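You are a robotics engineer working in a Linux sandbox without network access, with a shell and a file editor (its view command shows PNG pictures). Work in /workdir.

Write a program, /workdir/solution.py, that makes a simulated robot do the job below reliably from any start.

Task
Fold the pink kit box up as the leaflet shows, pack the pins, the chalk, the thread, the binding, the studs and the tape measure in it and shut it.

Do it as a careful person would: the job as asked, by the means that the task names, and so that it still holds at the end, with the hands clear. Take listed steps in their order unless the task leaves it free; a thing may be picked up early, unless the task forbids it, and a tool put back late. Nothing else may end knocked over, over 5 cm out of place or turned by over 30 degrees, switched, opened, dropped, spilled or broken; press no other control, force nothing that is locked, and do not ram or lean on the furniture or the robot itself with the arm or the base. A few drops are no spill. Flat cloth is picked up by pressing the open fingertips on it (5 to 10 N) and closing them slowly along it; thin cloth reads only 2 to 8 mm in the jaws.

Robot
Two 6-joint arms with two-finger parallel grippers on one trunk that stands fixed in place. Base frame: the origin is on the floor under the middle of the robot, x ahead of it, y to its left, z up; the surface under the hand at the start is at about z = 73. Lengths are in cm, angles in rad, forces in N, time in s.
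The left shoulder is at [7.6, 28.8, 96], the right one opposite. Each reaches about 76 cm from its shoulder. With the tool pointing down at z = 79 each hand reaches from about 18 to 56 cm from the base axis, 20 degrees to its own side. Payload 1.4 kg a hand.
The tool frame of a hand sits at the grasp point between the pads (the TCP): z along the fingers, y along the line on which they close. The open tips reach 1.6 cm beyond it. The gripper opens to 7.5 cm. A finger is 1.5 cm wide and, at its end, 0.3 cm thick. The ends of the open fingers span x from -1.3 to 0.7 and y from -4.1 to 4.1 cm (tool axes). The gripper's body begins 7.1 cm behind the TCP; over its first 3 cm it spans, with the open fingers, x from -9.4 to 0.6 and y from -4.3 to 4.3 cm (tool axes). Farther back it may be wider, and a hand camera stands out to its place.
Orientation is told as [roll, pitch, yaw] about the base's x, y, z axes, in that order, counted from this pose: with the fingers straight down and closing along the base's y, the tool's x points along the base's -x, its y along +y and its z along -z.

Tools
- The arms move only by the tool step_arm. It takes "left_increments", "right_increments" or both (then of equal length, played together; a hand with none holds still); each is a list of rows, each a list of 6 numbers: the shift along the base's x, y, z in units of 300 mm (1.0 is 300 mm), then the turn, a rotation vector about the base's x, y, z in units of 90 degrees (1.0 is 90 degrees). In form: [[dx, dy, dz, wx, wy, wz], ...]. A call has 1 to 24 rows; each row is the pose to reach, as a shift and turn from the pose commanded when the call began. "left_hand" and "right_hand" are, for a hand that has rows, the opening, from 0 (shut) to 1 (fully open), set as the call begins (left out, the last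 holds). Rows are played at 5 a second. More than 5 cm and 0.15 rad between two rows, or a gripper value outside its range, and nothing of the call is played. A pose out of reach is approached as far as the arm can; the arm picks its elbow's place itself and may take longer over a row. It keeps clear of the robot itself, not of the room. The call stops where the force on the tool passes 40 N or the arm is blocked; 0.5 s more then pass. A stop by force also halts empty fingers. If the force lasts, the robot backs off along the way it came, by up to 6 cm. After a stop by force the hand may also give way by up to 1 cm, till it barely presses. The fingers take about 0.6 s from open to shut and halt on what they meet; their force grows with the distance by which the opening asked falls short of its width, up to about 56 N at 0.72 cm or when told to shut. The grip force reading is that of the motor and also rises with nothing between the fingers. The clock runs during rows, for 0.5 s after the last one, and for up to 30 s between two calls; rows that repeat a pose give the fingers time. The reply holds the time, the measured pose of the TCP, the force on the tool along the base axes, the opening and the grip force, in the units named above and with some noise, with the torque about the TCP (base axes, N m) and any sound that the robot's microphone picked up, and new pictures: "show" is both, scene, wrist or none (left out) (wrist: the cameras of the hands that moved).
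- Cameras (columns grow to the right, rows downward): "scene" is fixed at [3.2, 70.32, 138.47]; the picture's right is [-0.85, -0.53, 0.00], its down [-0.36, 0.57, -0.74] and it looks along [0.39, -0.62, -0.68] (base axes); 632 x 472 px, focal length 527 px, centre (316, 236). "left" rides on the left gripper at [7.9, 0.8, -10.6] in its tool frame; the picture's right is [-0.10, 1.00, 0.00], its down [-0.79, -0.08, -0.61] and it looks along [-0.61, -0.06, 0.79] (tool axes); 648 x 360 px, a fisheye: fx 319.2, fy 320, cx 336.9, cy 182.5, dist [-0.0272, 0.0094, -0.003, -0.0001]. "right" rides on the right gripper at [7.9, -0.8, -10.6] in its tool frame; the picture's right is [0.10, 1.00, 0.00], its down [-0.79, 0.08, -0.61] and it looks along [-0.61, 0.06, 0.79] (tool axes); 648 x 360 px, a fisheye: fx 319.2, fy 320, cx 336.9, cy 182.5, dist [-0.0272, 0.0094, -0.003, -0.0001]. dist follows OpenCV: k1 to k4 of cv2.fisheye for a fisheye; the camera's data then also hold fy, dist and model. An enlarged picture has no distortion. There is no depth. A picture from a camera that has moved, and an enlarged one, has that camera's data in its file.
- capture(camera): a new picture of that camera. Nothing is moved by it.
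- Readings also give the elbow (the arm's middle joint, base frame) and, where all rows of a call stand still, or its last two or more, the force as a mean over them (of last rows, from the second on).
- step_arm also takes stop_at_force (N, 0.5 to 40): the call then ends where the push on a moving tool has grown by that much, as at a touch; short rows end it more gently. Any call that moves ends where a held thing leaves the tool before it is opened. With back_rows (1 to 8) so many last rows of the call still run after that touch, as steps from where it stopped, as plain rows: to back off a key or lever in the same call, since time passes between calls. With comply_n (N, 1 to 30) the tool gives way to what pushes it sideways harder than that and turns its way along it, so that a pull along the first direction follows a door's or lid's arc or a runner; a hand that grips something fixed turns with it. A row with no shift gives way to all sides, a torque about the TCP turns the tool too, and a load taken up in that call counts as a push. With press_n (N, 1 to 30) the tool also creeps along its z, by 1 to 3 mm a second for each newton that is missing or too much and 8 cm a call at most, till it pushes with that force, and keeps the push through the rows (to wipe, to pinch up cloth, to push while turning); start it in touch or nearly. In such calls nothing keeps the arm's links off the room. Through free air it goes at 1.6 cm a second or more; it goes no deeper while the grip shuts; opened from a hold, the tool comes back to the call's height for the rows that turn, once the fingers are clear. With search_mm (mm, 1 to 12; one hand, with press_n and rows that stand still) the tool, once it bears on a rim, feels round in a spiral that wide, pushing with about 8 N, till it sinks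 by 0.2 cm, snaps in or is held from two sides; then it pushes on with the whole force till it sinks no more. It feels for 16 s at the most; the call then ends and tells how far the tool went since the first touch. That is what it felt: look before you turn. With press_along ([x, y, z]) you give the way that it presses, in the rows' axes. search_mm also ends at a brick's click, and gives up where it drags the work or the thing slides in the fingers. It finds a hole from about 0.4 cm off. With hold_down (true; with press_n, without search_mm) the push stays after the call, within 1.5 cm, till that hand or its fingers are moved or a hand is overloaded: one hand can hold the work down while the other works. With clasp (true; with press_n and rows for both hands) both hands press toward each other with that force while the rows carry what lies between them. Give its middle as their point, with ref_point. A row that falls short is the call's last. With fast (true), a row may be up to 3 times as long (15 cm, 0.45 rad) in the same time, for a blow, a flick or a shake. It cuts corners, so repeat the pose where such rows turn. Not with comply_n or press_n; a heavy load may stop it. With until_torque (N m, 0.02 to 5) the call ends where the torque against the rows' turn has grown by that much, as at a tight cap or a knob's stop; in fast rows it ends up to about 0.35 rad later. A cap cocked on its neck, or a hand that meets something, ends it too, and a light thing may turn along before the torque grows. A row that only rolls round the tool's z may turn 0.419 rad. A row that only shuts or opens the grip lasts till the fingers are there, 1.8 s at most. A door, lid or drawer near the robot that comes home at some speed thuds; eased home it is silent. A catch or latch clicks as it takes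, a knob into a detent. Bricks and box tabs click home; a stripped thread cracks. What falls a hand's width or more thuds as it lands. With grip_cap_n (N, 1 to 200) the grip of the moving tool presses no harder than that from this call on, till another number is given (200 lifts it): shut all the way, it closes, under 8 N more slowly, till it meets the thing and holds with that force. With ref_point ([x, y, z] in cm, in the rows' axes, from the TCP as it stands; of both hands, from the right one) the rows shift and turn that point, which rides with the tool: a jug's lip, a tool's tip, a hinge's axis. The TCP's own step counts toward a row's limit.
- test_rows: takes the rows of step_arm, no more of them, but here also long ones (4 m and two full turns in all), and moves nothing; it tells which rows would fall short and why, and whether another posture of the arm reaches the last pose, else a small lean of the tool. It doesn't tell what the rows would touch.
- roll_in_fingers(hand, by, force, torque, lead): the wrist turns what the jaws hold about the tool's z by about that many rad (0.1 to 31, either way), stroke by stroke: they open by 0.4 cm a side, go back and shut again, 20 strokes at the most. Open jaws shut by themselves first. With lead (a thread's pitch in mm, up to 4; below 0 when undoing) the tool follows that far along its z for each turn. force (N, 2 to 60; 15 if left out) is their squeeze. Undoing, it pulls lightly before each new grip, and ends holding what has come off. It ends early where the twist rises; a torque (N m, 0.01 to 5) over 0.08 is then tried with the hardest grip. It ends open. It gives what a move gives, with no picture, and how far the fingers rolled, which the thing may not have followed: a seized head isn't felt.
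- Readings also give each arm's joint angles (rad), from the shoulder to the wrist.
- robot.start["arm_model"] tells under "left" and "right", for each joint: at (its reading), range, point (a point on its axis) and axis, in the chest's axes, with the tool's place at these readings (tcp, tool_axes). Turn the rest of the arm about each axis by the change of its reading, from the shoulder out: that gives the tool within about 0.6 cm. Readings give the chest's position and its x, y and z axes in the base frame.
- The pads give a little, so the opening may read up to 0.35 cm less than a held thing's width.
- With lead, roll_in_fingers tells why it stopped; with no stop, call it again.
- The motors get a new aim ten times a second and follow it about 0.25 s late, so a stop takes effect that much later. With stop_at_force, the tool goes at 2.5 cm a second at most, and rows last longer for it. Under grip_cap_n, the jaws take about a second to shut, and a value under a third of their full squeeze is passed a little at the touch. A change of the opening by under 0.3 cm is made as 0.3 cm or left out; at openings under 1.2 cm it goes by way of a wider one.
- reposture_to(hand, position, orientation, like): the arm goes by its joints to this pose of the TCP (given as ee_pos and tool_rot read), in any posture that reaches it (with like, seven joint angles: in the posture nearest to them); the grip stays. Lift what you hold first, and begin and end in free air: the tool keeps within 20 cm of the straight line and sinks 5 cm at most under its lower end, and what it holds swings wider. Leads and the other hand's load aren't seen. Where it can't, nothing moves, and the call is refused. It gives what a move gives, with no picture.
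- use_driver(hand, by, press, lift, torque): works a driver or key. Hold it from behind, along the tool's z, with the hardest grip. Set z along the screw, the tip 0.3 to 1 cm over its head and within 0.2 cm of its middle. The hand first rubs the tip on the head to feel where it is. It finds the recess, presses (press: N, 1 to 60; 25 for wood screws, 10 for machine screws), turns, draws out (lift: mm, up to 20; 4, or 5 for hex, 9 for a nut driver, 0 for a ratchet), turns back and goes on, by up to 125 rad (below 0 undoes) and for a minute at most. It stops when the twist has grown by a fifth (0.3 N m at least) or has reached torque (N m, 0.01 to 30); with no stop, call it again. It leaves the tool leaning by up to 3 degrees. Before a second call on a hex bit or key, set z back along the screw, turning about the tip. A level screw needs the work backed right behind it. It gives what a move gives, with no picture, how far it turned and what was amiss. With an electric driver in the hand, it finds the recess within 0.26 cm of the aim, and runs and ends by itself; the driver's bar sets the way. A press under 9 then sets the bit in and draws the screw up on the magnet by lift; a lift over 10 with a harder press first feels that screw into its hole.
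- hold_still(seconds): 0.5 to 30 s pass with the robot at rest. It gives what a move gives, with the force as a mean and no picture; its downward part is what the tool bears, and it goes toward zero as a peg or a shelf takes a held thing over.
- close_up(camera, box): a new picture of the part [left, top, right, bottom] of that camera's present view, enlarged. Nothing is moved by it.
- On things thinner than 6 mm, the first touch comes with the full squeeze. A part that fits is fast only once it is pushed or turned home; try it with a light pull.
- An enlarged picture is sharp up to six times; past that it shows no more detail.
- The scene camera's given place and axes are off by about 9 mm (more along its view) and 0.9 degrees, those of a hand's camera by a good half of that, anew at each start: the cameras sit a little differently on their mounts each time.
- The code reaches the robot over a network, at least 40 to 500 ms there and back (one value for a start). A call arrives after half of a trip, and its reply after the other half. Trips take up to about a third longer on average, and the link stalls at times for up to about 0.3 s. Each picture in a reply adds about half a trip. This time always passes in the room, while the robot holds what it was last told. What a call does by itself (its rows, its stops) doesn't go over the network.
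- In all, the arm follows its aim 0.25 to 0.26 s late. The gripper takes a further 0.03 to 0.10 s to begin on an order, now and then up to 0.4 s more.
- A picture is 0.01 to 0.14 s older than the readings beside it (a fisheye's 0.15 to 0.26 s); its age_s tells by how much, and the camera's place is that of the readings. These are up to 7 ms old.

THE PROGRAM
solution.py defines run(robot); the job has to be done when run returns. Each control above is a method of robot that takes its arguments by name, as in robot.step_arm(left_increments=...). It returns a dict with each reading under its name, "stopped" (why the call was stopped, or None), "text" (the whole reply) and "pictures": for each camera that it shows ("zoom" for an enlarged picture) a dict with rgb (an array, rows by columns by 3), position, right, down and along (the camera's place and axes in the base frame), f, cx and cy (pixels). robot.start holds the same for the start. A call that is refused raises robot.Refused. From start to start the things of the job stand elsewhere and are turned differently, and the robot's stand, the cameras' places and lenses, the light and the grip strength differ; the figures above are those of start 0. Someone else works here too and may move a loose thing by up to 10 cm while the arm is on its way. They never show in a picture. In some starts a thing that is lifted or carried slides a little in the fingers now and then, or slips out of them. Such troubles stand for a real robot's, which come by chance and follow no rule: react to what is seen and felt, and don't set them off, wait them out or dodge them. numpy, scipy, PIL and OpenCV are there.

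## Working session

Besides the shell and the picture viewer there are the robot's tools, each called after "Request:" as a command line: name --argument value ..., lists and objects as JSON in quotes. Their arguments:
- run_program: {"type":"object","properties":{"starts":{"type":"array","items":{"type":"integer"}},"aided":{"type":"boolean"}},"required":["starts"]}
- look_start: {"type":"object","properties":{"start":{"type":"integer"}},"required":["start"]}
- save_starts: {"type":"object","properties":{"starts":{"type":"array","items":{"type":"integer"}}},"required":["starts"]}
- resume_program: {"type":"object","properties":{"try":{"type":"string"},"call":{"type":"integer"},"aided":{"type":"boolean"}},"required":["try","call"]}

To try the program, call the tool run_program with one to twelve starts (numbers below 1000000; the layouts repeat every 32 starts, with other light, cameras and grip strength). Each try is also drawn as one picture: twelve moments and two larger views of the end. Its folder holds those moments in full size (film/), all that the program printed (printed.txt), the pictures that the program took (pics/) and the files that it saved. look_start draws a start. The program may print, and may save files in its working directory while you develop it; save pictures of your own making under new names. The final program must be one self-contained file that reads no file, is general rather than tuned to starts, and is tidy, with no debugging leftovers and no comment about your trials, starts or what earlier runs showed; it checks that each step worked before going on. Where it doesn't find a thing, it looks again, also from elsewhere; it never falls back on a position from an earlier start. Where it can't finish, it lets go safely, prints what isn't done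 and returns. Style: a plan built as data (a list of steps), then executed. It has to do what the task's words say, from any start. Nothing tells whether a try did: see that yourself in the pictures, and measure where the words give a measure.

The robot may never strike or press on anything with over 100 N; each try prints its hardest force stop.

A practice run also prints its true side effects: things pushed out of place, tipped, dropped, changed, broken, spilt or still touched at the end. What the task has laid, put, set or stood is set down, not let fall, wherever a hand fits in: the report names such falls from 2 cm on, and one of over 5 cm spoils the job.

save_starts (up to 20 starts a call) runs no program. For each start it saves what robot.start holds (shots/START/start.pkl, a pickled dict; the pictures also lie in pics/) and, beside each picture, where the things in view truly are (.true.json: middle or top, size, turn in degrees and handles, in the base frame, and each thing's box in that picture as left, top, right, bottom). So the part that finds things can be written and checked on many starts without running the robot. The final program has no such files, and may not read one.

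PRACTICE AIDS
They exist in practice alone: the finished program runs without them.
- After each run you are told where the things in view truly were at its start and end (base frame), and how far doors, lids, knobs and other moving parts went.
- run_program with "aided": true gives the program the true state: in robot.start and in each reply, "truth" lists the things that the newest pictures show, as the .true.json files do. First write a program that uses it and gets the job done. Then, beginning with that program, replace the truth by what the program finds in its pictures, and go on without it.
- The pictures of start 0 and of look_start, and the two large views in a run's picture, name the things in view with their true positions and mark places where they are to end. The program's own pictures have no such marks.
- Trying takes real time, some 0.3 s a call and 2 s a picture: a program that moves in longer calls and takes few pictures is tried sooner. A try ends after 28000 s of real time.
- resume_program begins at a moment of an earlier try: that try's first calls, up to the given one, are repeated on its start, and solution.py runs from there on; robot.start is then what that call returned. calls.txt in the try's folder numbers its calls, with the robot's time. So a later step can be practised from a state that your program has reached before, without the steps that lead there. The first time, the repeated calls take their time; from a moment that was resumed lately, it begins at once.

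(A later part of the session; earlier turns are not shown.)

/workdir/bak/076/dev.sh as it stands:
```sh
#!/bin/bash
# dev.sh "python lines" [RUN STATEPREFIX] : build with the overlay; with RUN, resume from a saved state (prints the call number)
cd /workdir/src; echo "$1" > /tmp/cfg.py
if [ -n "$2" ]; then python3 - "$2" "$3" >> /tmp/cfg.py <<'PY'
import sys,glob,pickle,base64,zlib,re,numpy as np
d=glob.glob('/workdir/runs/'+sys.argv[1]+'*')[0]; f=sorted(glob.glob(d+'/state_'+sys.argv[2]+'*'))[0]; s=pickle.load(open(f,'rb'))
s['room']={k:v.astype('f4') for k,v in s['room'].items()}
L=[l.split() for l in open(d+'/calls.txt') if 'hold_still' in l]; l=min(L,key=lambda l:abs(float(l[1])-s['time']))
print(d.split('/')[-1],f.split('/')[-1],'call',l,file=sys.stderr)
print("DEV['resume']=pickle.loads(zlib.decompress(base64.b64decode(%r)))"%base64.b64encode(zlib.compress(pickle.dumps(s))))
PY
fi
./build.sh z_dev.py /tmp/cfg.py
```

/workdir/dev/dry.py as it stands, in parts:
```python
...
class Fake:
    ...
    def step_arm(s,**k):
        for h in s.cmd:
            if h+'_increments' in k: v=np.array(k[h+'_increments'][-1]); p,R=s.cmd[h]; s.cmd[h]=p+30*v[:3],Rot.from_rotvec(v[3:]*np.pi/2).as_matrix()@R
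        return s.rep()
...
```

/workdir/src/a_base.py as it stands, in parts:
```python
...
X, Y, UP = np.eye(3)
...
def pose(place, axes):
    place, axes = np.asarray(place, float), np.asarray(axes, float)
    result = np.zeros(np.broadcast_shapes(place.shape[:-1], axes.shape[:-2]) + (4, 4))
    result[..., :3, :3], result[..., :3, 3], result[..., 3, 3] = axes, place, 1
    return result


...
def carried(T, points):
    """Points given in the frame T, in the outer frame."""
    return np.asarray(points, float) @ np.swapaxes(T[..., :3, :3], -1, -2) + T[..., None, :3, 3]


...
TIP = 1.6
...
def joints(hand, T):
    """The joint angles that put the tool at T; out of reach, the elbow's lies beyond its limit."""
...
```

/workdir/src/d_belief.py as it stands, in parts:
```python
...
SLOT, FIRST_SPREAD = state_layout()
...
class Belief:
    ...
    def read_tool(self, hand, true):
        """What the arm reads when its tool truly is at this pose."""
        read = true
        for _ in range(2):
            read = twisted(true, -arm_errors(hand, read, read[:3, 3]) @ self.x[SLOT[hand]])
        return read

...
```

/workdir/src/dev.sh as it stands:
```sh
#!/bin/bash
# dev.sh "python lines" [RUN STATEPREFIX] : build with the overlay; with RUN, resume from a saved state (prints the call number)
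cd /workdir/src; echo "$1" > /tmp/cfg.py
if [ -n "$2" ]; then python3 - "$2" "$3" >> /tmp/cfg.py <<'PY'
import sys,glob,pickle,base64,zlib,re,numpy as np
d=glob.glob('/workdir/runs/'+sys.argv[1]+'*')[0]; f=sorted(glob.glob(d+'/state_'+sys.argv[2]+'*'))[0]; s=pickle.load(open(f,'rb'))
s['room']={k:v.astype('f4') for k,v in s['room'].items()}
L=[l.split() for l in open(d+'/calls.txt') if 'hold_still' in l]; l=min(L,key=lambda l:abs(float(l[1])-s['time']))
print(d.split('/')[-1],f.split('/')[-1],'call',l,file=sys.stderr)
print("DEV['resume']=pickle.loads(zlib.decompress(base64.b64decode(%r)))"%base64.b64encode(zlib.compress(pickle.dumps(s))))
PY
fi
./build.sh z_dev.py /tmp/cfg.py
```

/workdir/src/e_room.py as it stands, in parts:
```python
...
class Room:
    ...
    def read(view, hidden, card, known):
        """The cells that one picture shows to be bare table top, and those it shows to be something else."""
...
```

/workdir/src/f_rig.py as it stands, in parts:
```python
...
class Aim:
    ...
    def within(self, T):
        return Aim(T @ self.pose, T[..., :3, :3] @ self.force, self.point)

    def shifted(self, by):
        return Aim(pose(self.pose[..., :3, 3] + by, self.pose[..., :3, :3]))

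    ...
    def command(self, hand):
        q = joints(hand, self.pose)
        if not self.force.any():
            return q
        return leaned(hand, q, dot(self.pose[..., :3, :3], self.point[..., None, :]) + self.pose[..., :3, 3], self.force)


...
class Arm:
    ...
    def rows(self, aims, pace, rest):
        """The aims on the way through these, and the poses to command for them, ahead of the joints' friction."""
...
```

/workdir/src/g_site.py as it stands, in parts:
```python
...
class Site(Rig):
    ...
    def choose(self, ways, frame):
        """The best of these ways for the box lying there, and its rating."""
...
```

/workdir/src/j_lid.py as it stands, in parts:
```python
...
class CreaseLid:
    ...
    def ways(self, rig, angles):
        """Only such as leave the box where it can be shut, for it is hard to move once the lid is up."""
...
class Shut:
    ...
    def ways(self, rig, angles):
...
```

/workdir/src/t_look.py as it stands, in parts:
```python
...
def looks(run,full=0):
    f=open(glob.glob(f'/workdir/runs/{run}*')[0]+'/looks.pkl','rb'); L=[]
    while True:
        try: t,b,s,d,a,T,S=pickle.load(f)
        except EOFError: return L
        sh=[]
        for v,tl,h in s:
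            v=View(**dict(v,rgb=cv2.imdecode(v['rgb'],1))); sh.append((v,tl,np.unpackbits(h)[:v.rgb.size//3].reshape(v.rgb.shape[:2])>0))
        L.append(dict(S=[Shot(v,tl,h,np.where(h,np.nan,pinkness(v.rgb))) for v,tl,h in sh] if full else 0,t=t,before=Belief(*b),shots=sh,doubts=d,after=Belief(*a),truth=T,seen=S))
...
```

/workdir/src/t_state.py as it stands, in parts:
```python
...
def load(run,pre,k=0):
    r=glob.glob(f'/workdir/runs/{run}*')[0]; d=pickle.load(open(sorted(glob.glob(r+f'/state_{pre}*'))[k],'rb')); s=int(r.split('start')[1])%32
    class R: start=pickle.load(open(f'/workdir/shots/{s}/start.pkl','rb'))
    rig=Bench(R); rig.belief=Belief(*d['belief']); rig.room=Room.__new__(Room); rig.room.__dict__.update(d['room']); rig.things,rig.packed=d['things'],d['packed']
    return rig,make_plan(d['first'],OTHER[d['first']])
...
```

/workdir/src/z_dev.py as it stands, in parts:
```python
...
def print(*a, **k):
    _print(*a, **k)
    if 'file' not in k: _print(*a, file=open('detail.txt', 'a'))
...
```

```bash
cd /workdir; cat /tmp/plan.txt; cat > det <<'E'
#!/bin/bash
# det RUN_start [from to] | det RUN_start -t (around troubles)
d=$(ls -d /workdir/runs/${1%_*}_start${1#*_}); f() { sed -e 's/  */ /g' -e 's/\[ /[/g' -e 's/; the commanded pose is now the measured one//' -e 's/(the readings are from after the stop)//' -e 's/ l: F\[[^]]*\] w7.[0-9]*/ L/' $d/detail.txt | uniq | cut -c1-${W:-190}; }
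if [ "$2" = -t ]; then f | grep -E -B${3:-2} -A${4:-1} "^While|STOP (stopped|None)" | grep -v "held thing"; elif [ "$2" = -s ]; then f | grep -E "==|slide|While" | sed -e 's/(\[.*) //' | awk '{printf "%s; ", $0}' | sed -e 's/== //g' -e 's/ the / /g'; echo; else f | awk -v a=${2:-0} -v b=${3:-1e9} '{if($1+0>0)t=$1+0} t>=a&&t<=b'; fi
E
./det 077_0 -t 3 2
```

```text
0 [  34.8   25.3 -102.7]: Pr Fo Pr Fo >(37,23,173) Ea Ea Pr >(39,31,179) Ra0.3 >(35,35,-157) Ro0.3 Ea Ea >(59,49,113) Pr Fo Pr Fo >(33,7,5) Pr Fo Pa Pa Pa Pa Pa Pa >(33,11,5) Cr Sh 6 legs 79 s
1 [ 34.2   8.  -21. ]: >drag(24,36,-21) Pr0.8 >(32,34,105) Fo Pr Fo >(42,30,-165) Ea Ea Pr Ra0.3 Ro0.3 Ea Ea0.9 >(56,52,123) Pr Fo Pr Fo >(32,2,-3) Pr Fo Pa Pa Pa Pa Pa Pa >(30,10,3) Cr Sh 6 legs 62 s
2 [34.4 25.2 11.8]: Pr0.4 !!Fold >(36,25,72) Pr Fo >(32,13,-24) Ea0.9 !!Ear >(34,15,-12) Pr0.9 !!RaiseFront !!RollOver Ea0.8 >(50,19,96) Ea0.8 Pr >(56,19,90) Fo Pr Fo0.7 >(46,15,24) Pr Fo !!Pack >(32,13,6) Pa Pa Pa Pa0.8 Pa Cr0.8 Sh0.8 7 legs 32 s
3 [ 36.3  22.3 -50. ]: >drag(32,44,-50) Pr Fo Pr Fo >(36,36,-176) Ea Ea Pr >(32,36,-158) Ra0.3 >(36,34,-152) Ro0.3 >(32,40,-152) Ea Ea >(60,44,106) Pr Fo Pr Fo >(34,16,10) Pr Fo Pa Pa Pa Pa Pa Pa !!CreaseLid !!Shut 7 legs 56 s
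4 [ 30.8  17.7 -56.2]: >drag(33,22,-56) Pr0.8 >drag(27,28,-56) >(33,30,-104) Fo Pr Fo >(23,38,-152) Ea >(37,34,154) Ea >(33,30,10) Pr >(33,38,142) >(27,36,178) Ra0.3 Ro0.3 Ea >(33,40,-158) Ea >(61,22,76) Pr Fo Pr Fo >(49,32,46) Pr Fo Pa Pa !!Pack Pa Pa Pa !!CreaseLid !!Shut 11 legs 53 s
5 [ 32.8  27.1 -19.3]: Pr0.4 !!Fold >(35,25,-73) Pr Fo >(39,27,-175) Ea Ea Pr >(37,33,-169) >(37,33,179) Ra0.3 Ro0.3 Ea Ea >(57,49,119) Pr Fo Pr Fo >(33,9,5) Pr Fo Pa Pa Pa Pa Pa Pa >(31,11,5) Cr Sh 7 legs 65 s
6 [ 33.6  21.  -93. ]: Pr Fo Pr >(36,29,-105) Fo >(38,29,177) Ea Ea Pr Ra0.3 >(34,35,-165) Ro0.3 Ea Ea >(60,49,111) Pr Fo Pr Fo >(34,7,3) Pr Fo Pa Pa Pa Pa Pa Pa >(34,15,9) Cr0.7 Sh0.7 6 legs 63 s
7 [ 29.7   8.9 -70.9]: >drag(34,31,-71) Pr Fo Pr Fo >(38,27,-179) Ea Ea Pr Ra0.4 >(34,35,-161) Ro0.3 Ea Ea >(60,43,109) Pr Fo Pr Fo >(34,7,7) Pr Fo Pa Pa Pa Pa Pa Pa >(32,13,7) Cr Sh 6 legs 51 s
8 [36.7 25.5 16.4]: >drag(37,9,16) Pr0.9 >drag(51,37,16) >(33,29,-98) Fo Pr Fo >(37,23,172) Ea Ea Pr >(39,29,178) Ra0.3 Ro0.3 Ea Ea >(61,45,106) Pr Fo Pr Fo >(33,7,4) Pr Fo Pa Pa Pa Pa Pa Pa >(31,11,4) Cr Sh 8 legs 82 s
9 [ 37.8  16.1 -76. ]: Pr Fo >(38,26,-112) Pr Fo >(38,26,-178) Ea Ea Pr Ra0.4 >(38,32,176) >(40,32,-178) Ro0.3 Ea Ea >(62,36,98) Pr Fo Pr Fo >(34,0,2) Pr Fo Pa Pa Pa Pa Pa Pa >(32,10,2) Cr Sh 7 legs 66 s
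10 [ 42.5  18.8 -74.6]: Pr Fo >(36,27,-111) Pr Fo >(36,33,177) Ea Ea Pr >(34,35,-159) Ra0.3 Ro0.3 Ea Ea >(60,43,105) Pr Fo Pr Fo >(46,43,63) Pr Fo Pa Pa Pa Pa >(32,15,9) Pa Pa Cr0.5 Sh0.5 6 legs 50 s
11 [ 41.1  18.9 -90.1]: Pr Fo >(39,27,-120) Pr Fo >(37,33,180) Ea Ea Pr Ra0.3 Ro0.3 Ea Ea >(59,47,108) Pr Fo Pr Fo >(33,11,6) Pr Fo Pa Pa Pa Pa Pa Pa >(35,15,12) Cr0.4 Sh0.4 5 legs 46 s
12 [44.6 22.8 11.1]: Pr0.7 >(37,25,71) Fo Pr Fo >(37,25,173) Ea Ea Pr >(39,31,179) Ra0.3 Ro0.3 Ea Ea >(61,47,107) Pr Fo Pr Fo >(35,7,-1) Pr Fo Pa Pa Pa Pa Pa Pa >(33,11,5) Cr Sh 6 legs 70 s
13 [53.4 20.6 25.9]: >drag(35,15,26) Pr >drag(51,35,26) >(33,31,-94) Fo Pr Fo >(35,25,170) Ea Ea Pr >(37,33,176) Ra0.3 Ro0.3 Ea Ea >(61,43,104) Pr Fo Pr Fo >(33,7,2) Pr Fo Pa Pa Pa Pa Pa Pa >(33,13,8) Cr Sh 8 legs 73 s
14 [ 37.3  20.3 -60.5]: Pr0.8 >(33,30,-96) Fo Pr Fo >(37,26,180) Ea Ea Pr Ra0.3 >(39,32,180) Ro0.3 Ea Ea >(61,40,102) Pr Fo Pr Fo >(33,2,6) Pr Fo Pa Pa Pa Pa Pa Pa >(29,8,-0) Cr Sh 6 legs 62 s
15 [ 42.4  10.8 -33.1]: >drag(42,23,-33) Pr0.7 >(32,29,-99) Fo Pr Fo >(36,23,171) Ea Ea Pr >(34,29,-165) Ra0.4 >(40,27,171) Ro0.3 Ea Ea >(60,17,69) Pr Fo Pr Fo >(34,1,3) Pr Fo Pa Pa Pa Pa Pa Pa >(34,13,9) Cr Sh 8 legs 54 s
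16 [ 36.4  13.7 -97.6]: Pr Fo Pr0.8 >(40,22,-122) Fo Ea0.9 >(42,26,-170) Ea Pr >(38,30,178) Ra0.3 Ro0.3 Ea Ea >(60,46,106) Pr Fo Pr Fo >(32,8,-2) Pr Fo Pa Pa Pa Pa Pa Pa Cr1.0 Sh 5 legs 57 s
17 [39.8 14.  56.3]: Pr >(34,28,80) Fo Pr Fo >(38,26,176) Ea Ea Pr Ra0.4 >(40,32,176) Ro0.3 Ea Ea >(58,52,116) Pr Fo Pr Fo >(34,2,2) Pr Fo Pa Pa Pa Pa Pa Pa >(32,10,2) Cr Sh 6 legs 54 s
18 [ 42.4  14.7 -88.5]: Pr Fo >(38,27,-112) Pr Fo >(38,27,-178) Ea Ea Pr >(38,31,170) Ra0.3 Ro0.3 Ea >(38,31,176) Ea >(62,27,80) Pr Fo Pr Fo >(36,5,2) Pr Fo Pa Pa Pa Pa Pa Pa >(36,13,8) Cr0.9 Sh0.9 7 legs 55 s
19 [47.1 24.2 41.9]: >drag(43,24,42) Pr0.9 >(33,30,84) Fo Pr Fo >(33,34,180) Ea >(35,34,180) Ea Pr Ra0.3 Ro0.3 Ea >(35,36,-174) Ea >(55,58,126) Pr Fo Pr Fo >(33,12,6) Pr Fo Pa Pa Pa Pa Pa Pa >(31,12,6) Cr0.1 Sh0.1 8 legs 85 s
20 [ 40.3  11.7 -82.1]: Pr1.0 Fo >(40,24,-118) Pr Fo >(38,30,-178) Ea Ea Pr Ra0.3 Ro0.3 Ea Ea >(62,38,98) Pr Fo Pr Fo >(44,12,20) Pr Fo Pa Pa Pa Pa Pa Pa >(36,12,8) Cr0.5 >(42,6,8) Sh 6 legs 70 s
21 [43.8 19.2 28.2]: >drag(36,11,28) Pr >drag(44,11,28) >(34,29,82) Fo Pr Fo >(36,25,172) Ea Ea Pr >(34,35,-164) Ra0.3 Ro0.3 Ea Ea >(56,1,52) Pr Fo Pr Fo >(36,-1,-2) Pr Fo Pa Pa Pa Pa Pa Pa >(32,11,4) Cr Sh 8 legs 81 s
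22 [ 52.4  23.9 -15. ]: >drag(40,34,-15) Pr0.7 >drag(44,38,-15) >(34,28,-105) Fo Pr Fo >(36,34,-177) Ea Ea Pr >(34,32,-165) Ra0.3 Ro0.3 Ea Ea >(62,38,99) Pr Fo Pr Fo >(34,10,9) Pr Fo Pa Pa Pa Pa Pa Pa >(30,12,3) Cr0.1 >(28,10,-3) Sh0.7 9 legs 88 s
23 [ 36.9  19.6 -67. ]: Pr Fo0.9 >(37,28,-109) Pr Fo >(39,28,-175) Ea Ea Pr >(39,32,173) Ra0.3 >(35,34,-175) Ro0.3 Ea Ea >(61,40,101) Pr Fo Pr Fo >(33,2,5) Pr Fo Pa Pa Pa Pa Pa Pa >(31,12,5) Cr Sh 7 legs 80 s
911 see l 0.87 (52,22,102) e[-0.8 0.3 0.1] rs=90/89?
950 see lr 0.95 (52,22,102) e[-0.8 0.4 0. ] lbe=86/86
952 == 11 lifting the right wing ([10.2, 20.7], 1, 0) 1.3
While lifting the right wing: no free way for the right arm
959 STOP None ['right hand out of reach, approached as far as the arm can: row 4 (row 4: the arm would meet the other arm; short by 0.9 cm and 0.0 rad)']
While drawing back: the arm fell short
961 STOP None ['left hand out of reach, approached as far as the arm can: row 3 (row 3: the arm would meet the other arm; short by 0.9 cm and 0.0 rad)']
While drawing back: the arm fell short
963 STOP None ['left hand out of reach, approached as far as the arm can: row 1 (row 1: the arm would meet the other arm; short by 1.3 cm and 0.0 rad)']
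While drawing back: the arm fell short
965 == 11 lifting the right wing ([10.2, 20.7], 1, 0) 1.3
While lifting the right wing: no free way for the right arm
967 STOP None ['left hand out of reach, approached as far as the arm can: row 1 (row 1: the arm would meet the other arm; short by 0.3 cm and 0.0 rad)']
While drawing back: the arm fell short
969 STOP None ['left hand out of reach, approached as far as the arm can: row 1 (row 1: the arm would meet the other arm; short by 0.5 cm and 0.0 rad)']
While drawing back: the arm fell short
971 STOP None ['left hand out of reach, approached as far as the arm can: row 1 (row 1: the arm would meet the other arm; short by 0.6 cm and 0.0 rad)']
While drawing back: the arm fell short
972 == 11 lifting the right wing ([10.2, 20.7], 1, 0) 1.3
986 see l 0.97 (52,22,102) e[-0.9 0.5 0.2]
--
1416 see ls 0.97 (37,3,5) e[-0.4 0.4 0.9] lf=57/57
1418 == 17 packing the pins ('right', (0, 180, 0)) 2.0
1426 thing pins True [0.04] [-0.2 0.5 0.1] 
While packing the pins: the jaws did not close on the pins
1493 see llrr 0.82 (37,3,5) e[-0.4 0.5 1.2] fw=90/90
1495 == 17 packing the pins ('right', (0, 180, 0)) 2.0
--
1552 see r 0.95 (37,3,5) e[-0.4 0.5 1.3]
1552 thing chalk False [0.87, 1.86] [-0.4 -0. 1.3] [5.8 3.7 90. ]
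1566 thing chalk True [0.08, 0.56] [-0.5 0.4 1.4] [5.8 4.1 450.1]
While packing the chalk: the chalk could not be seen at first
1626 see llrr 0.82 (37,3,5) e[-0.3 0.5 1.2]
1630 == 19 packing the thread ('right', (0, 180, 0)) 2.0
```

```bash
cd /workdir; ./det 077_1 -t 2 1 | cut -c1-200; echo; ./det 077_3 -t 2 1 | head -40 | cut -c1-200;  ./det 077_5 -t 1 0 | head -8
```

```text
180 == 0 lifting the left side ([-10.6, 2.7], -1, 0) 0.7
184 see l 0.97 (42,27,-22) e[-0.4 0.3 0.3]
200 STOP stopped in row 9 (left hand): the force on the tool passed its limit at 40 N  []
While lifting the left side: stopped in row 9 (left hand): the force on the tool passed its limit at 40 N 
259 see llrr 0.93 !l7/15 (42,27,-21) e[-0.6 0.2 -0.3] ls=19/21
--
808 see r 0.92 (33,35,-169) e[-0.3 0.1 0.4]
820 see l 0.85 (33,35,-169) e[-0.2 0.1 0.3]
882 STOP stopped in row 4 (left hand): the force on the tool passed its limit at 41 N  []
893 see lrs 0.87 !lfe7/22 (33,35,-168) e[-0.1 0.1 -0.2] fw=52/52 wt=37/34 iw=71/72 ls=89/87
--
915 see r 0.85 !lfe4/22 (33,35,-168) e[-0.3 0.2 -0.2]
928 see l 0.80 (33,35,-168) e[-0.3 0.1 -0.2]
972 ['heard: click, click']
--
1034 see r 1.00 (37,35,180) e[-0.2 0.1 -0.4]
1048 see l 0.95 (37,35,180) e[-0.2 0.1 -0.4]
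While turning in the left back ear: the arms would meet
1114 see llrr 0.95 (36,34,179) e[-0.3 0.1 -0.4]
--
1201 see r 0.95 (38,35,-180) e[-0.9 0.1 -1.5]
1212 see l 0.97 (39,35,-179) e[-0.5 0.1 -0.6]
While turning in the right back ear: refused: row 7 steps farther than a row can; nothing moved
1305 see llrr 0.85 !fw23/57 !wt8/37 (21,38,-93) e[-0.2 0.1 -0.5] rbe=-0/8
--
1406 == 10 turning in the right back ear (-1, 155) 2.0
1417 see r 0.90 MENDED (37,30,-176) e[-0.3 0. 0.2] rbe=7/8
1424 STOP stopped in row 14 (right hand): the arm was blocked (hand on something outside) []
While turning in the right back ear: stopped in row 14 (right hand): the arm was blocked (hand on something outside)
1476 see llrr 0.91 (37,31,-177) e[-0.4 0.2 0.3]
--
1900 == 17 packing the pins ('right', (0, 180, 0)) 2.0
1908 thing pins True [0.03] [-0.7 0.4 -0.2] 
While packing the pins: the jaws did not close on the pins
1976 STOP None ["right hand out of reach, approached as far as the arm can: row 11 (row 11: the arm would meet the robot's body; short by 0.7 cm and 0.052 rad)"]
While drawing back: the arm fell short
2032 STOP None ["right hand out of reach, approached as far as the arm can: row 9 (row 9: the arm would meet the robot's body; short by 0.4 cm and 0.035 rad)"]
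While drawing back: the arm fell short
2089 STOP None ["right hand out of reach, approached as far as the arm can: row 10 (row 10: the arm would meet the robot's body; short by 1.1 cm and 0.07 rad)"]
While drawing back: the arm fell short
2090 == 17 packing the pins ('right', (0, 180, 0)) 2.0

717 see r 0.84 (31,36,-168) e[0.4 0. -0. ] fw=48/48
728 see l 0.92 (31,36,-168) e[0.4 -0. 0.1]
769 ['heard: click, click']
--
788 see r 1.00 (31,36,-168) e[0.5 -0. -0.4]
802 see l 0.92 (31,36,-168) e[0.6 -0.1 -0.3]
While turning in the left back ear: the arms would meet
860 STOP None ["right hand out of reach, approached as far as the arm can: row 19 (row 19: the arm would meet the robot's body; short by 0.4 cm and 0.017 rad)"]
While drawing back: the arm fell short
904 STOP None ["right hand out of reach, approached as far as the arm can: row 22 (row 22: the arm would meet the robot's body; short by 1.6 cm and 0.07 rad)"]
While drawing back: the arm fell short
949 STOP None ["right hand out of reach, approached as far as the arm can: row 22 (row 22: the arm would meet the robot's body; short by 1.3 cm and 0.052 rad)"]
While drawing back: the arm fell short
950 == 9 turning in the left back ear (1, 148) 2.0
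--
1639 thing thread False [] [0.6 -0.2 0.4] [6. -3.2 90. ]
1653 thing thread True [0.08, 0.11] [0.5 -0. -0.5] [5.8 -2.9 449.1]
While packing the thread: the thread could not be seen at first
1714 see llrr 0.95 (35,15,9) e[0.6 0.2 0.2] lf=51/54?
--
1747 thing binding False [0.85] [0.8 -0. 0. ] [-6.2 3.7 90. ]
1760 thing binding True [0.29, 0.11] [0.7 -0.5 -1.9] [-6.3 3.2 448. ]
While packing the binding: the binding could not be seen at first
1818 see llrr 0.95 (35,15,9) e[0.5 0.2 0.2] l=-4/-0?
--
1904 see l 0.93 (35,15,9) e[0.6 0.2 0.3]
1904 thing tape measure True [0.02] [0.6 0.5 0. ] [-0.3 3.7 349.1]
While raising the back wall: there is no place at which both hands can do it
1968 see llrr 0.94 (35,15,9) e[0.6 0.2 0.2] lf=46/54?
While raising the back wall: there is no place at which both hands can do it
2037 see llrr 0.95 (35,15,9) e[0.6 0.1 0.3]
While raising the back wall: there is no place at which both hands can do it
2106 see llrr 0.94 (35,15,9) e[0.6 0.1 0.2]
176 see l 0.84 (33,28,-19) e[1.6 -0.1 -0. ] rs=34/27
While folding the right side: there is no place at which both hands can do it
239 STOP None ["right hand out of reach, approached as far as the arm can: row 24 (row 24: the arm would meet the robot's body; short by 0.5 cm and 0.035 rad)"]
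While drawing back: the arm fell short
296 STOP None ["right hand out of reach, approached as far as the arm can: row 1 (row 1: the arm would meet the robot's body; short by 0.6 cm and 0.052 rad)"]
While drawing back: the arm fell short
351 STOP None ["right hand out of reach, approached as far as the arm can: row 24 (row 24: the arm would meet the robot's body; short by 0.4 cm and 0.035 rad)"]
While drawing back: the arm fell short
```

```bash
cd /workdir; ./det 077_1 1100 1480 | cut -c1-150; awk '$2>1195 && $2<1260' runs/077_start1/calls.txt | cut -c1-100 | head -30; ls runs/077_start1/ | grep state_10
```

```text
1114 see llrr 0.95 (36,34,179) e[-0.3 0.1 -0.4]
1116 == 9 turning in the left back ear (1, 148) 2.0
1127 see r 0.95 (36,34,179) e[-0.2 0.2 -0.4]
1141 see l 0.94 (38,35,179) e[-0.2 -0. -0.2]
1186 see lr 0.98 (38,36,180) e[-0.5 -0.1 -0.3] lbe=87/86
1189 == 10 turning in the right back ear (-1, 155) 2.0
1201 see r 0.95 (38,35,-180) e[-0.9 0.1 -1.5]
1212 see l 0.97 (39,35,-179) e[-0.5 0.1 -0.6]
While turning in the right back ear: refused: row 7 steps farther than a row can; nothing moved
1305 see llrr 0.85 !fw23/57 !wt8/37 (21,38,-93) e[-0.2 0.1 -0.5] rbe=-0/8
1367 slide ('left side', 0) [21.2 38.3 -92.5] [37.2 30.3 -176.5]
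1385 see l 0.85 (21,38,-93) e[-0.2 0.1 -0.5] rbe=0/8
1404 see ls 0.92 (37,30,-176) e[-0.2 0.1 -0.1]
1406 == 10 turning in the right back ear (-1, 155) 2.0
1417 see r 0.90 MENDED (37,30,-176) e[-0.3 0. 0.2] rbe=7/8
1424 STOP stopped in row 14 (right hand): the arm was blocked (hand on something outside) []
While turning in the right back ear: stopped in row 14 (right hand): the arm was blocked (hand on something outside)
1476 see llrr 0.91 (37,31,-177) e[-0.4 0.2 0.3]
1478 == 10 turning in the right back ear (-1, 155) 2.0
439 1198.5 s step_arm
440 1201.2 s step_arm
441 1201.5 s capture
442 1203.4 s step_arm
443 1207.4 s step_arm
444 1211.8 s step_arm
445 1212.0 s capture
446 1212.5 s test_rows
447 1213.8 s step_arm
448 1215.7 s step_arm
449 1218.8 s step_arm
450 1224.6 s step_arm
451 1226.2 s step_arm
452 1241.9 s hold_still
453 1245.3 s step_arm
454 1246.8 s step_arm
455 1248.7 s step_arm
456 1250.3 s step_arm
457 1251.6 s step_arm
458 1253.7 s step_arm
459 1256.7 s step_arm
state_10_1188.6.pkl
state_10_1367.0.pkl
state_10_1406.0.pkl
state_10_1477.8.pkl
```

```bash
cd /workdir; sed -i "s/r=glob.glob(f'\/workdir\/runs\/{run}\*')\[0\]/r=glob.glob('\/workdir\/runs\/'+run.replace('_','_start')+('' if '_' in run else '*'))[0]/" src/t_state.py; sed -i "s/f=open(glob.glob(f'\/workdir\/runs\/{run}\*')\[0\]/f=open(glob.glob('\/workdir\/runs\/'+run.replace('_','_start')+('' if '_' in run else '*'))[0]/" src/t_look.py; sed -i "s/d=glob.glob('\/workdir\/runs\/'+sys.argv\[1\]+'\*')\[0\]/d=glob.glob('\/workdir\/runs\/'+sys.argv[1].replace('_','_start')+('' if '_' in sys.argv[1] else '*'))[0]/" src/dev.sh
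cat > /tmp/t.py <<'E'
exec(open('/workdir/src/t_state.py').read())
for k in (0,2,3):
    rig,plan=load('077_1','10',k)
    r,w=rig.choose(plan[10].ways(rig,rig.belief.angles),rig.frame); st=w.stance; print(r,carried(st.pose,[(0,0,TIP)]),st.pose[:3,2])
    a=replace(st,force=-10*UP).within(rig.frame); print(joints('right',a.pose),a.command('right'),joints('right',a.shifted(8*UP).pose), a.pose[:3,3])
E
python3 /tmp/t.py; cat pv; grep -n "" runs/077_start1/calls.txt | sed -n '441,447p;453,457p' | cut -c1-60; ls runs/077_start1/pics | awk -F_ '$1>=440 && $1<=470' | grep png | tr '\n' ' '; ls runs/077_start1/film
```

```text
2.0 [[-7.  30.   0.3]] [-0.16 -0.07 -0.98]
[0.7  1.23 0.8  0.94 1.62 0.83] [0.7  1.3  0.83 0.96 1.65 0.82] [0.7  1.17 0.6  1.2  1.62 0.83] [44.84  5.6  74.88]
1.9416789226770939 [[-7.  30.   0.3]] [-0.17  0.02 -0.98]
[ 0.72  1.23  0.82  0.97  1.69 -0.29] [ 0.72  1.29  0.85  0.96  1.66 -0.28] [ 0.72  1.15  0.64  1.22  1.69 -0.29] [45.81  0.79 74.88]
1.6579038920299727 [[-7.  30.   0.3]] [-0.16  0.07 -0.98]
[0.68 1.25 0.76 1.05 1.72 0.53] [0.68 1.31 0.79 1.03 1.72 0.53] [0.68 1.2  0.54 1.32 1.72 0.53] [45.22  1.22 74.88]
#!/usr/bin/env python3
# pv RUN name... : tile pictures of a run (prefix match) into /tmp/a.png
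import sys,glob,cv2,os,numpy as np
if os.path.exists('/tmp/a.png'): os.remove('/tmp/a.png')
d=glob.glob('/workdir/runs/'+sys.argv[1]+'*')[0]; ims=[]
for a in sys.argv[2:]:
    for f in sorted(glob.glob(f'{d}/pics/{a}*.png')):
        i=cv2.imread(f); i=cv2.resize(i,(648,int(648*len(i)/i.shape[1]))); i=i[:360] if len(i)<=360 else cv2.copyMakeBorder(cv2.resize(i,(482,360)),0,0,0,166,0); cv2.putText(i,f.split('/')[-1][:-4],(5,20),0,.6,(0,255,0),2); ims.append(i)
ims+=[0*ims[0]]*(len(ims)%2); cv2.imwrite('/tmp/a.png',np.vstack([np.hstack(ims[i:i+2]) for i in range(0,len(ims),2)]))
441:441 1201.5 s capture
442:442 1203.4 s step_arm
443:443 1207.4 s step_arm
444:444 1211.8 s step_arm
445:445 1212.0 s capture
446:446 1212.5 s test_rows
447:447 1213.8 s step_arm
453:453 1245.3 s step_arm
454:454 1246.8 s step_arm
455:455 1248.7 s step_arm
456:456 1250.3 s step_arm
457:457 1251.6 s step_arm
447_left.png 451_left.png 456_right.png 459_right.png 463_right.png 469_left.png 470_scene.png 00_0s.png
01_80s.png
02_184s.png
03_438s.png
04_709s.png
05_941s.png
06_1207s.png
07_1575s.png
08_1820s.png
09_2222s.png
10_2418s.png
11_2515s.png
```

```bash
cd /workdir; sed -i "s/d=glob.glob('\/workdir\/runs\/'+sys.argv\[1\]+'\*')\[0\]/d=glob.glob('\/workdir\/runs\/'+sys.argv[1].replace('_','_start')+('' if '_' in sys.argv[1] else '*'))[0]/" pv
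cat > /tmp/t.py <<'E'
exec(open('/workdir/src/t_state.py').read())
rig,plan=load('077_1','10',0); d=pickle.load(open('/workdir/runs/077_start1/state_10_1188.6.pkl','rb'))
r,w=rig.choose(plan[10].ways(rig,rig.belief.angles),rig.frame); st=w.stance
print(rig.belief.x[SLOT['right']][:15]); print(d['arms']['right']['trim'])
rd=lambda a: replace(a,pose=rig.belief.read_tool('right',a.pose))
arm=rig.arms['right']; arm.aim=rd(replace(st,force=-10*UP).within(rig.frame))
p,c=arm.rows([rd(a.within(rig.frame)) for a in (st,st.shifted(8*UP))],2,1)
print(np.c_[c[:,:3,3],joints('right',c)]); print(np.array([joints('right',a.pose) for a in p]))
E
python3 /tmp/t.py; grep -E '^r 1(19|20|21|22|3|4)' runs/077_start1/free.txt | awk '$2>1190 && $2<1430' | cut -c1-120 | sed -n '1,3p;$p'; ./pv 077_1 447 451 456 459
```

```text
[-0.01  0.    0.01  0.01 -0.02 -0.    0.    0.    0.01  0.01  0.21  0.19  0.12  0.   -0.01]
[-0.02  0.05 -0.08  0.04 -0.05  0.02]
[[43.83  4.52 72.24  0.71  1.26  0.84  0.92  1.66  0.83]
 [44.53  5.26 73.59  0.71  1.24  0.83  0.92  1.65  0.83]
 [45.21  5.98 74.99  0.71  1.22  0.82  0.91  1.64  0.83]
 [45.33  6.06 77.02  0.71  1.19  0.8   0.95  1.64  0.83]
 [45.31  6.03 78.62  0.7   1.17  0.77  1.    1.64  0.83]
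 [45.3   6.   80.22  0.7   1.16  0.74  1.05  1.64  0.83]
 [45.29  5.96 81.82  0.7   1.15  0.69  1.1   1.64  0.83]
 [45.27  5.93 83.42  0.7   1.14  0.63  1.16  1.64  0.83]
 [45.27  5.93 83.42  0.7   1.14  0.63  1.16  1.64  0.83]]
[[0.71 1.22 0.82 0.91 1.64 0.83]
 [0.71 1.22 0.82 0.91 1.64 0.83]
 [0.71 1.22 0.82 0.91 1.64 0.83]
 [0.71 1.2  0.8  0.95 1.64 0.83]
 [0.7  1.18 0.78 0.99 1.64 0.83]
 [0.7  1.16 0.74 1.04 1.64 0.83]
 [0.7  1.15 0.7  1.1  1.64 0.83]
 [0.7  1.15 0.64 1.16 1.64 0.83]
 [0.7  1.15 0.64 1.16 1.64 0.83]]
r 1201 -1.53 -2.58 -4.49 -0.88 3.63 -5.59 3.13 -3.59 0.83 0.7 1.15 0.64 1.16 1.64 0.83
r 1203 -2.02 -2.32 -2.48 -0.76 3.79 -6.45 3.16 -4.07 0.9 0.69 1.22 0.74 0.98 1.64 0.81
r 1305 -2.76 -0.33 -7.08 -0.82 4.5 -9.89 6.59 -3.92 0.15 1.3 0.19 1.66 0.64 1.42 1.35
r 1420 -3.32 -0.8 -2.23 -0.9 6.22 -13.33 9.91 -5.2 -0.75 0.73 1.18 0.83 0.98 1.71 -0.29
```

View /tmp/a.png

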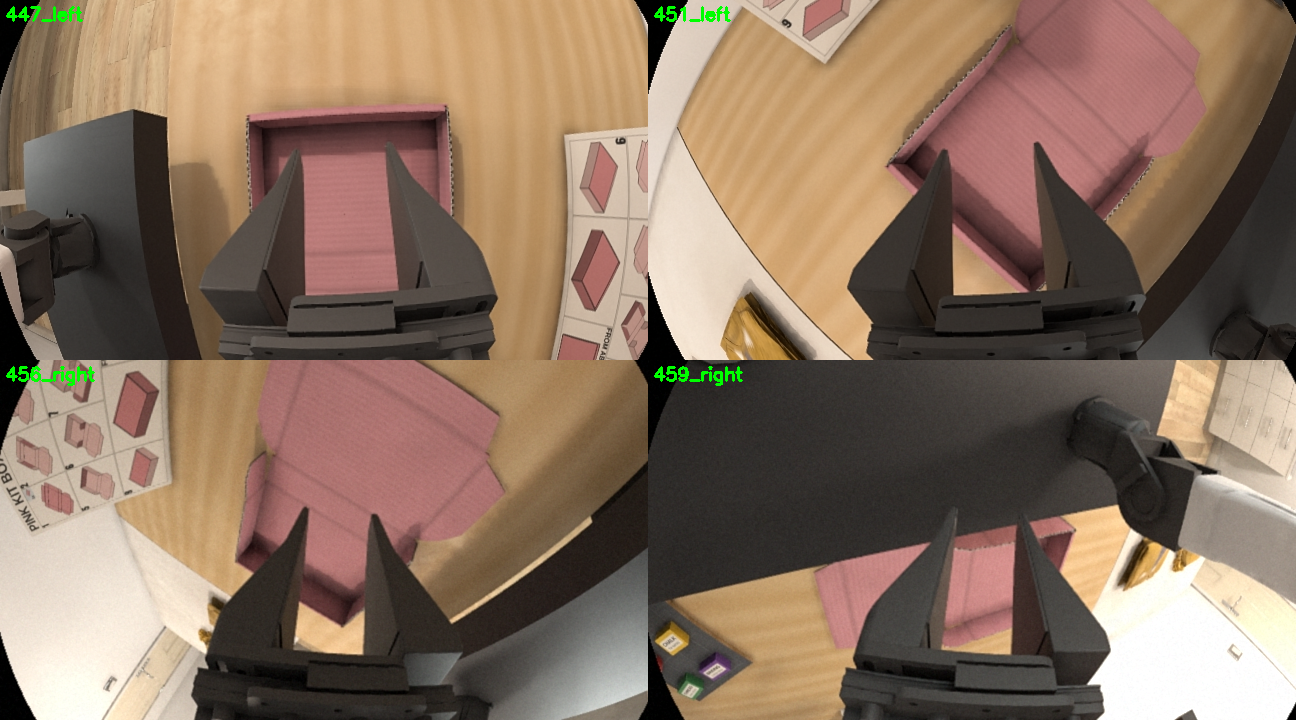

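```bash
cd /workdir; awk '$1=="r" && $2>900 && $2<1560' runs/077_start1/free.txt | cut -c1-120; for s in 0 1 3 5; do awk '{m=sqrt($3*$3+$4*$4+$5*$5); if(m>1) n++; t++} END{print n"/"t}' runs/077_start$s/free.txt; done
```

```text
r 915 0.08 -0.34 -0.93 -0.02 -0.3 0.17 -0.49 -0.51 0.12 1.07 1.27 0.56 0.84 1.37 1.68
r 918 -0.02 -0.23 -0.11 -0.04 -0.24 0.13 -0.83 -0.78 0.15 1.08 1.34 0.66 0.66 1.37 1.68
r 998 0.11 -0.05 -0.19 -0.06 0.55 -0.73 0.03 -0.92 0.07 0.0 -0.2 1.75 0.82 1.59 0.0
r 1034 -0.29 -0.06 -0.61 -0.14 0.14 -0.65 -0.15 -0.84 -0.12 0.88 0.87 1.16 0.99 1.73 1.54
r 1036 -0.01 -0.03 -0.29 -0.14 -0.15 -0.43 -0.31 -0.86 -0.39 0.88 0.96 1.25 0.81 1.73 1.53
r 1071 -1.78 -2.69 -3.62 0.72 0.71 -1.29 0.55 -1.72 0.47 0.0 -0.2 1.75 0.82 1.59 -0.0
r 1105 -2.74 -1.94 -4.0 -0.14 1.57 -2.15 1.41 -2.58 0.3 0.98 0.65 1.01 1.14 1.64 -0.87
r 1114 -2.26 -2.28 -3.91 -1.0 1.32 -3.01 0.55 -3.03 0.2 1.35 0.15 1.72 0.62 1.45 1.4
r 1127 -1.29 -1.9 -4.03 -0.92 2.18 -3.87 1.41 -2.41 0.85 1.05 0.84 1.26 0.9 1.71 -1.26
r 1130 -0.91 -1.56 -1.88 -1.05 3.04 -4.73 2.27 -2.73 1.18 1.05 0.95 1.33 0.73 1.71 -1.26
r 1201 -1.53 -2.58 -4.49 -0.88 3.63 -5.59 3.13 -3.59 0.83 0.7 1.15 0.64 1.16 1.64 0.83
r 1203 -2.02 -2.32 -2.48 -0.76 3.79 -6.45 3.16 -4.07 0.9 0.69 1.22 0.74 0.98 1.64 0.81
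r 1262 -0.72 -1.29 -6.71 0.1 4.43 -7.31 4.02 -4.18 1.01 0.01 -0.2 1.75 0.83 1.6 -0.0
r 1264 -0.67 -0.79 -7.09 0.82 4.5 -8.17 4.88 -4.04 1.13 0.01 -0.2 1.75 0.83 1.59 -0.0
r 1296 -3.24 -0.46 -8.37 -0.04 5.36 -9.03 5.73 -4.78 0.27 0.95 0.76 0.83 1.21 1.63 -0.9
r 1305 -2.76 -0.33 -7.08 -0.82 4.5 -9.89 6.59 -3.92 0.15 1.3 0.19 1.66 0.64 1.42 1.35
r 1379 -1.0 -1.36 -5.32 0.04 5.23 -10.75 7.45 -3.82 0.74 0.01 -0.2 1.74 0.83 1.59 -0.0
r 1381 -1.17 -0.98 -6.37 0.82 5.46 -11.61 8.31 -3.87 0.97 0.01 -0.2 1.74 0.83 1.6 -0.0
r 1417 -3.49 -0.65 -7.95 -0.04 5.77 -12.47 9.17 -4.53 0.11 0.73 1.13 0.68 1.18 1.71 -0.28
r 1420 -3.32 -0.8 -2.23 -0.9 6.22 -13.33 9.91 -5.2 -0.75 0.73 1.18 0.83 0.98 1.71 -0.29
r 1434 0.85 1.13 1.43 -0.49 5.36 -12.47 9.05 -4.35 -0.65 0.01 -0.2 1.74 0.83 1.59 -0.0
r 1467 0.14 1.62 0.23 -0.1 4.5 -11.61 8.19 -3.49 -0.36 0.91 0.48 1.27 1.05 1.62 -0.93
r 1476 -0.3 1.74 1.89 -0.09 3.64 -10.75 7.33 -2.63 -0.43 1.31 -0.01 1.89 0.62 1.42 1.36
r 1483 -0.11 0.61 0.66 0.02 3.76 -10.2 7.13 -1.77 -0.22 0.69 1.17 0.59 1.27 1.74 0.53
r 1485 0.19 0.81 0.1 -0.0 2.9 -9.34 6.27 -0.95 -0.13 0.68 1.21 0.77 1.06 1.74 0.53
r 1547 0.59 0.4 1.76 -0.0 2.16 -8.48 5.41 -0.3 -0.3 0.01 -0.2 1.74 0.83 1.6 -0.0
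5/159
29/199
3/184
12/67
```

```bash
cd /workdir; grep -rh -i "short" runs/0[0-6]*/printed.txt | cut -c1-420 | sed -e 's/[0-9.]\+/N/g' | sort | uniq -c | sort -rn | head -8; awk '$1=="r" && $2>170' runs/077_start5/free.txt | cut -c1-75 | head -12;  awk '$2>950 && $2<1010' runs/077_start0/free.txt | cut -c1-75
```

```text
     19 ["left hand out of reach, approached as far as the arm can: row N (row N: the arm would meet the robot's body; short by N cm and N rad)"]
     10 ['left hand out of reach, approached as far as the arm can: row N (row N: joint N at its end (N is at the shoulder); short by N cm and N rad)']
      9 While drawing back: the arm fell short
      5 ["left hand out of reach, approached as far as the arm can: row N (row N: the arm can't take that pose from this posture; short by N cm and N rad)"]
      4 ['left hand out of reach, approached as far as the arm can: row N (row N: the arm would meet the other arm; short by N cm and N rad)']
      3 ['right hand out of reach, approached as far as the arm can: row N (row N: the arm would meet the other arm; short by N cm and N rad)']
      3 While lifting the right side: the arm fell short
      1 {'stopped': None, 'text': 'right hand would fall short: row N (row N: the arm would meet the other arm; short by N cm and N rad; no clear posture reaches the last pose from here)', 'right hand would fall short': 'row N (row N: the arm would meet the other arm; short by N cm and N rad; no clear posture reaches the last pose from here)', 'truth': [{'name': 'pink kit box', 'centre': [N, N, N], 'size': 
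r 193 0.05 -0.08 0.07 0.0 -0.06 0.15 -0.15 -0.11 0.15 0.0 -0.17 1.74 0.9 1.
r 228 -0.05 -0.0 0.02 0.03 0.01 0.09 -0.15 0.05 0.2 1.0 0.49 1.49 0.61 1.71
r 248 -1.43 1.69 -0.45 -0.74 0.87 -0.77 0.71 0.91 -0.16 0.0 -0.17 1.74 0.9 
r 283 -0.58 1.26 -0.76 -1.59 0.01 0.09 -0.15 0.05 -1.02 1.0 0.49 1.49 0.61 
r 305 -1.56 0.39 -0.42 -1.44 0.87 -0.77 0.71 0.91 -0.93 0.0 -0.17 1.74 0.9 
r 340 -0.27 0.56 -0.7 -2.05 0.01 0.09 -0.15 0.05 -1.79 1.0 0.49 1.49 0.61 1
r 363 -1.63 0.03 -0.36 -1.39 0.87 -0.77 0.66 0.91 -1.17 0.0 -0.17 1.74 0.9 
r 398 -0.3 0.65 -0.73 -2.08 0.01 0.09 -0.2 0.05 -2.03 1.0 0.49 1.49 0.61 1.
r 418 -1.65 -0.06 -0.32 -1.33 0.87 -0.77 0.66 0.91 -1.17 0.0 -0.17 1.74 0.9
r 453 -0.42 0.72 -0.69 -2.08 0.01 0.09 -0.2 0.05 -2.03 1.0 0.49 1.49 0.61 1
r 474 -1.57 0.11 -0.32 -1.57 0.87 -0.77 0.47 0.91 -1.22 0.0 -0.17 1.74 0.9 
r 509 -0.3 0.63 -0.67 -2.34 0.01 0.09 -0.39 0.05 -2.08 1.0 0.49 1.49 0.61 1
r 980 0.43 0.76 2.51 -1.07 0.29 0.8 -0.64 -1.08 -0.98 -0.03 -0.17 1.72 0.87
l 986 -0.71 -0.01 -0.39 0.64 -0.57 -0.12 -0.28 1.04 0.75 -0.03 0.22 2.28 0.
l 988 -0.29 0.09 -0.06 1.14 -0.6 -0.3 -0.27 1.69 1.16 -0.04 0.39 2.35 0.33 
l 1008 -0.06 0.1 -0.09 1.19 -0.69 -0.32 -0.26 1.69 1.49 -0.04 0.21 2.29 0.5
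```

```bash
cd /workdir; cat > solution.py <<'E'
import numpy as np
def run(robot):
    def go(rows, **k):
        r = robot.step_arm(right_increments=[list(np.array(x)/30)+[0,0,0] for x in rows], **k)
        print([l for l in r['text'].split('\n') if not l.startswith(('left', 'chest', 'right_', 'time'))], r['right_ee_pos'], r['right_tool_rot'])
    print(robot.start['right_ee_pos'])
    go([(0,0,0)]*2)
    go([(0,4*k,0) for k in range(1,9)])
    go([(0,0,0)]*2)
    go([(0,-4*k,0) for k in range(1,3)]+[(0,-8,0)]*2)
    go([(-3*k,-2*k,-2*k) for k in range(1,9)])
    go([(0,0,0)]*2)
    go([(4,0,0),(8,0,0),(8,0,0)])
E
```

```text
(no output)
```

Request:
run_program --starts '[0]' --aided true

```text
start 0: the program ran to its end; ended at 9 s after 7 calls; force stops 0; side effects: none; picture: runs/078_start0/film.png
truly, at the start (base frame, cm): pink kit box middle [34.5, 25.1, 73.1], turned -103.0 degrees; pins middle [51.9, -34.0, 74.8], turned -156.0 degrees; pink kit box inside top [34.7, 25.1, 73.3], turned -103.0 degrees; chalk middle [39.8, -28.7, 74.7], turned -166.0 degrees; thread middle [45.9, -17.0, 74.8], turned -152.0 degrees; binding middle [36.8, -20.2, 74.8], turned -163.0 degrees; studs middle [42.9, -37.2, 74.8], turned -160.0 degrees; tape measure middle [48.7, -25.6, 74.8], turned -160.0 degrees; pink kit box right side middle [31.7, 12.4, 73.1], turned to 0.0 degrees (shut 90.0, open 0.0); pink kit box right back ear middle [42.0, 10.1, 73.1], turned to 0.0 degrees (shut 90.0, open 0.0); pink kit box right front ear middle [21.2, 14.7, 73.1], turned to -0.0 degrees (shut 90.0, open 0.0); small work board middle [44.4, -27.1, 73.4], turned -160.0 degrees; pink kit box back wall middle [44.9, 22.9, 73.1], turned to -0.0 degrees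 (shut 90.0, open 0.0); pink kit box right lid wing middle [52.4, 8.9, 73.1], turned to 0.0 degrees (shut 90.0, open 0.0); pink kit box front wall middle [24.2, 27.4, 73.1], turned to -0.0 degrees (shut 90.0, open 0.0); pink kit box wall top middle [21.5, 28.0, 73.1], turned to -0.0 degrees (shut 90.0, open 0.0)
truly, at the end (base frame, cm): pink kit box middle [34.5, 25.1, 73.1], turned -103.0 degrees; pins middle [51.9, -34.0, 74.8], turned -156.0 degrees; pink kit box inside top [34.7, 25.1, 73.3], turned -103.0 degrees; chalk middle [39.8, -28.7, 74.7], turned -166.0 degrees; thread middle [45.9, -17.0, 74.8], turned -152.0 degrees; binding middle [36.8, -20.2, 74.8], turned -163.0 degrees; studs middle [42.9, -37.2, 74.8], turned -160.0 degrees; tape measure middle [48.7, -25.6, 74.8], turned -160.0 degrees; pink kit box right side middle [31.7, 12.4, 73.1], turned to 0.0 degrees (shut 90.0, open 0.0); pink kit box right back ear middle [42.0, 10.1, 73.1], turned to 0.0 degrees (shut 90.0, open 0.0); small work board middle [44.4, -27.1, 73.4], turned -160.0 degrees; pink kit box right front ear middle [21.2, 14.7, 73.1], turned to -0.0 degrees (shut 90.0, open 0.0); pink kit box back wall middle [44.9, 22.9, 73.1], turned to -0.0 degrees (shut 90.0, open 0.0); pink kit box right lid wing middle [52.4, 8.9, 73.1], turned to 0.0 degrees (shut 90.0, open 0.0); pink kit box front wall middle [24.2, 27.4, 73.1], turned to -0.0 degrees (shut 90.0, open 0.0); pink kit box wall top middle [21.5, 28.0, 73.1], turned to -0.0 degrees (shut 90.0, open 0.0)
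truly, parts that move: pink kit box right side turns from 90 (shut) to 0 (open) degrees: 0 at the start, 0 to 0 on the way, 0 at the end; pink kit box right back ear turns from 90 (shut) to 0 (open) degrees: 0 at the start, 0 to 0 on the way, 0 at the end; pink kit box right front ear turns from 90 (shut) to 0 (open) degrees: -0 at the start, -0 to -0 on the way, -0 at the end; pink kit box back wall turns from 90 (shut) to 0 (open) degrees: -0 at the start, -0 to -0 on the way, -0 at the end; pink kit box right lid wing turns from 90 (shut) to 0 (open) degrees: 0 at the start, 0 to 0 on the way, 0 at the end; pink kit box front wall turns from 90 (shut) to 0 (open) degrees: -0 at the start, -0 to -0 on the way, -0 at the end; pink kit box wall top turns from 90 (shut) to 0 (open) degrees: -0 at the start, -0 to -0 on the way, -0 at the end; pink kit box inner wall turns from 90 (shut) to 0 (open) degrees: -0 at the start, -0 to -0 on the way, -0 at the end
[30.14, -25.47, 96.73]
["right joints allow a turn about the tool's z of: [1.92, -2.269]"] [30.14, -25.48, 96.73] [0.004, -0.002, 0.0]
['right hand out of reach, approached as far as the arm can: row 5 (row 5: the arm would meet the other arm; short by 1.2 cm and 0.0 rad)', "right joints allow a turn about the tool's z of: [1.396, 0.0]"] [30.2, -6.67, 96.74] [0.01, 0.002, 0.003]
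["right joints allow a turn about the tool's z of: [1.396, 0.0]"] [30.2, -6.65, 96.77] [0.012, 0.0, 0.005]
["right joints allow a turn about the tool's z of: [1.571, -2.618]"] [30.21, -14.42, 96.69] [0.007, 0.003, -0.004]
["right hand out of reach, approached as far as the arm can: row 5 (row 5: the arm would meet the robot's body; short by 3.0 cm and 0.0 rad)", "right joints allow a turn about the tool's z of: [1.047, 0.0]"] [17.46, -23.07, 88.29] [0.005, 0.002, 0.0]
["right joints allow a turn about the tool's z of: [1.047, 0.0]"] [17.45, -23.07, 88.29] [0.005, 0.002, 0.0]
["right joints allow a turn about the tool's z of: [1.92, -2.443]"] [24.89, -23.19, 88.28] [0.003, 0.002, -0.002]
```

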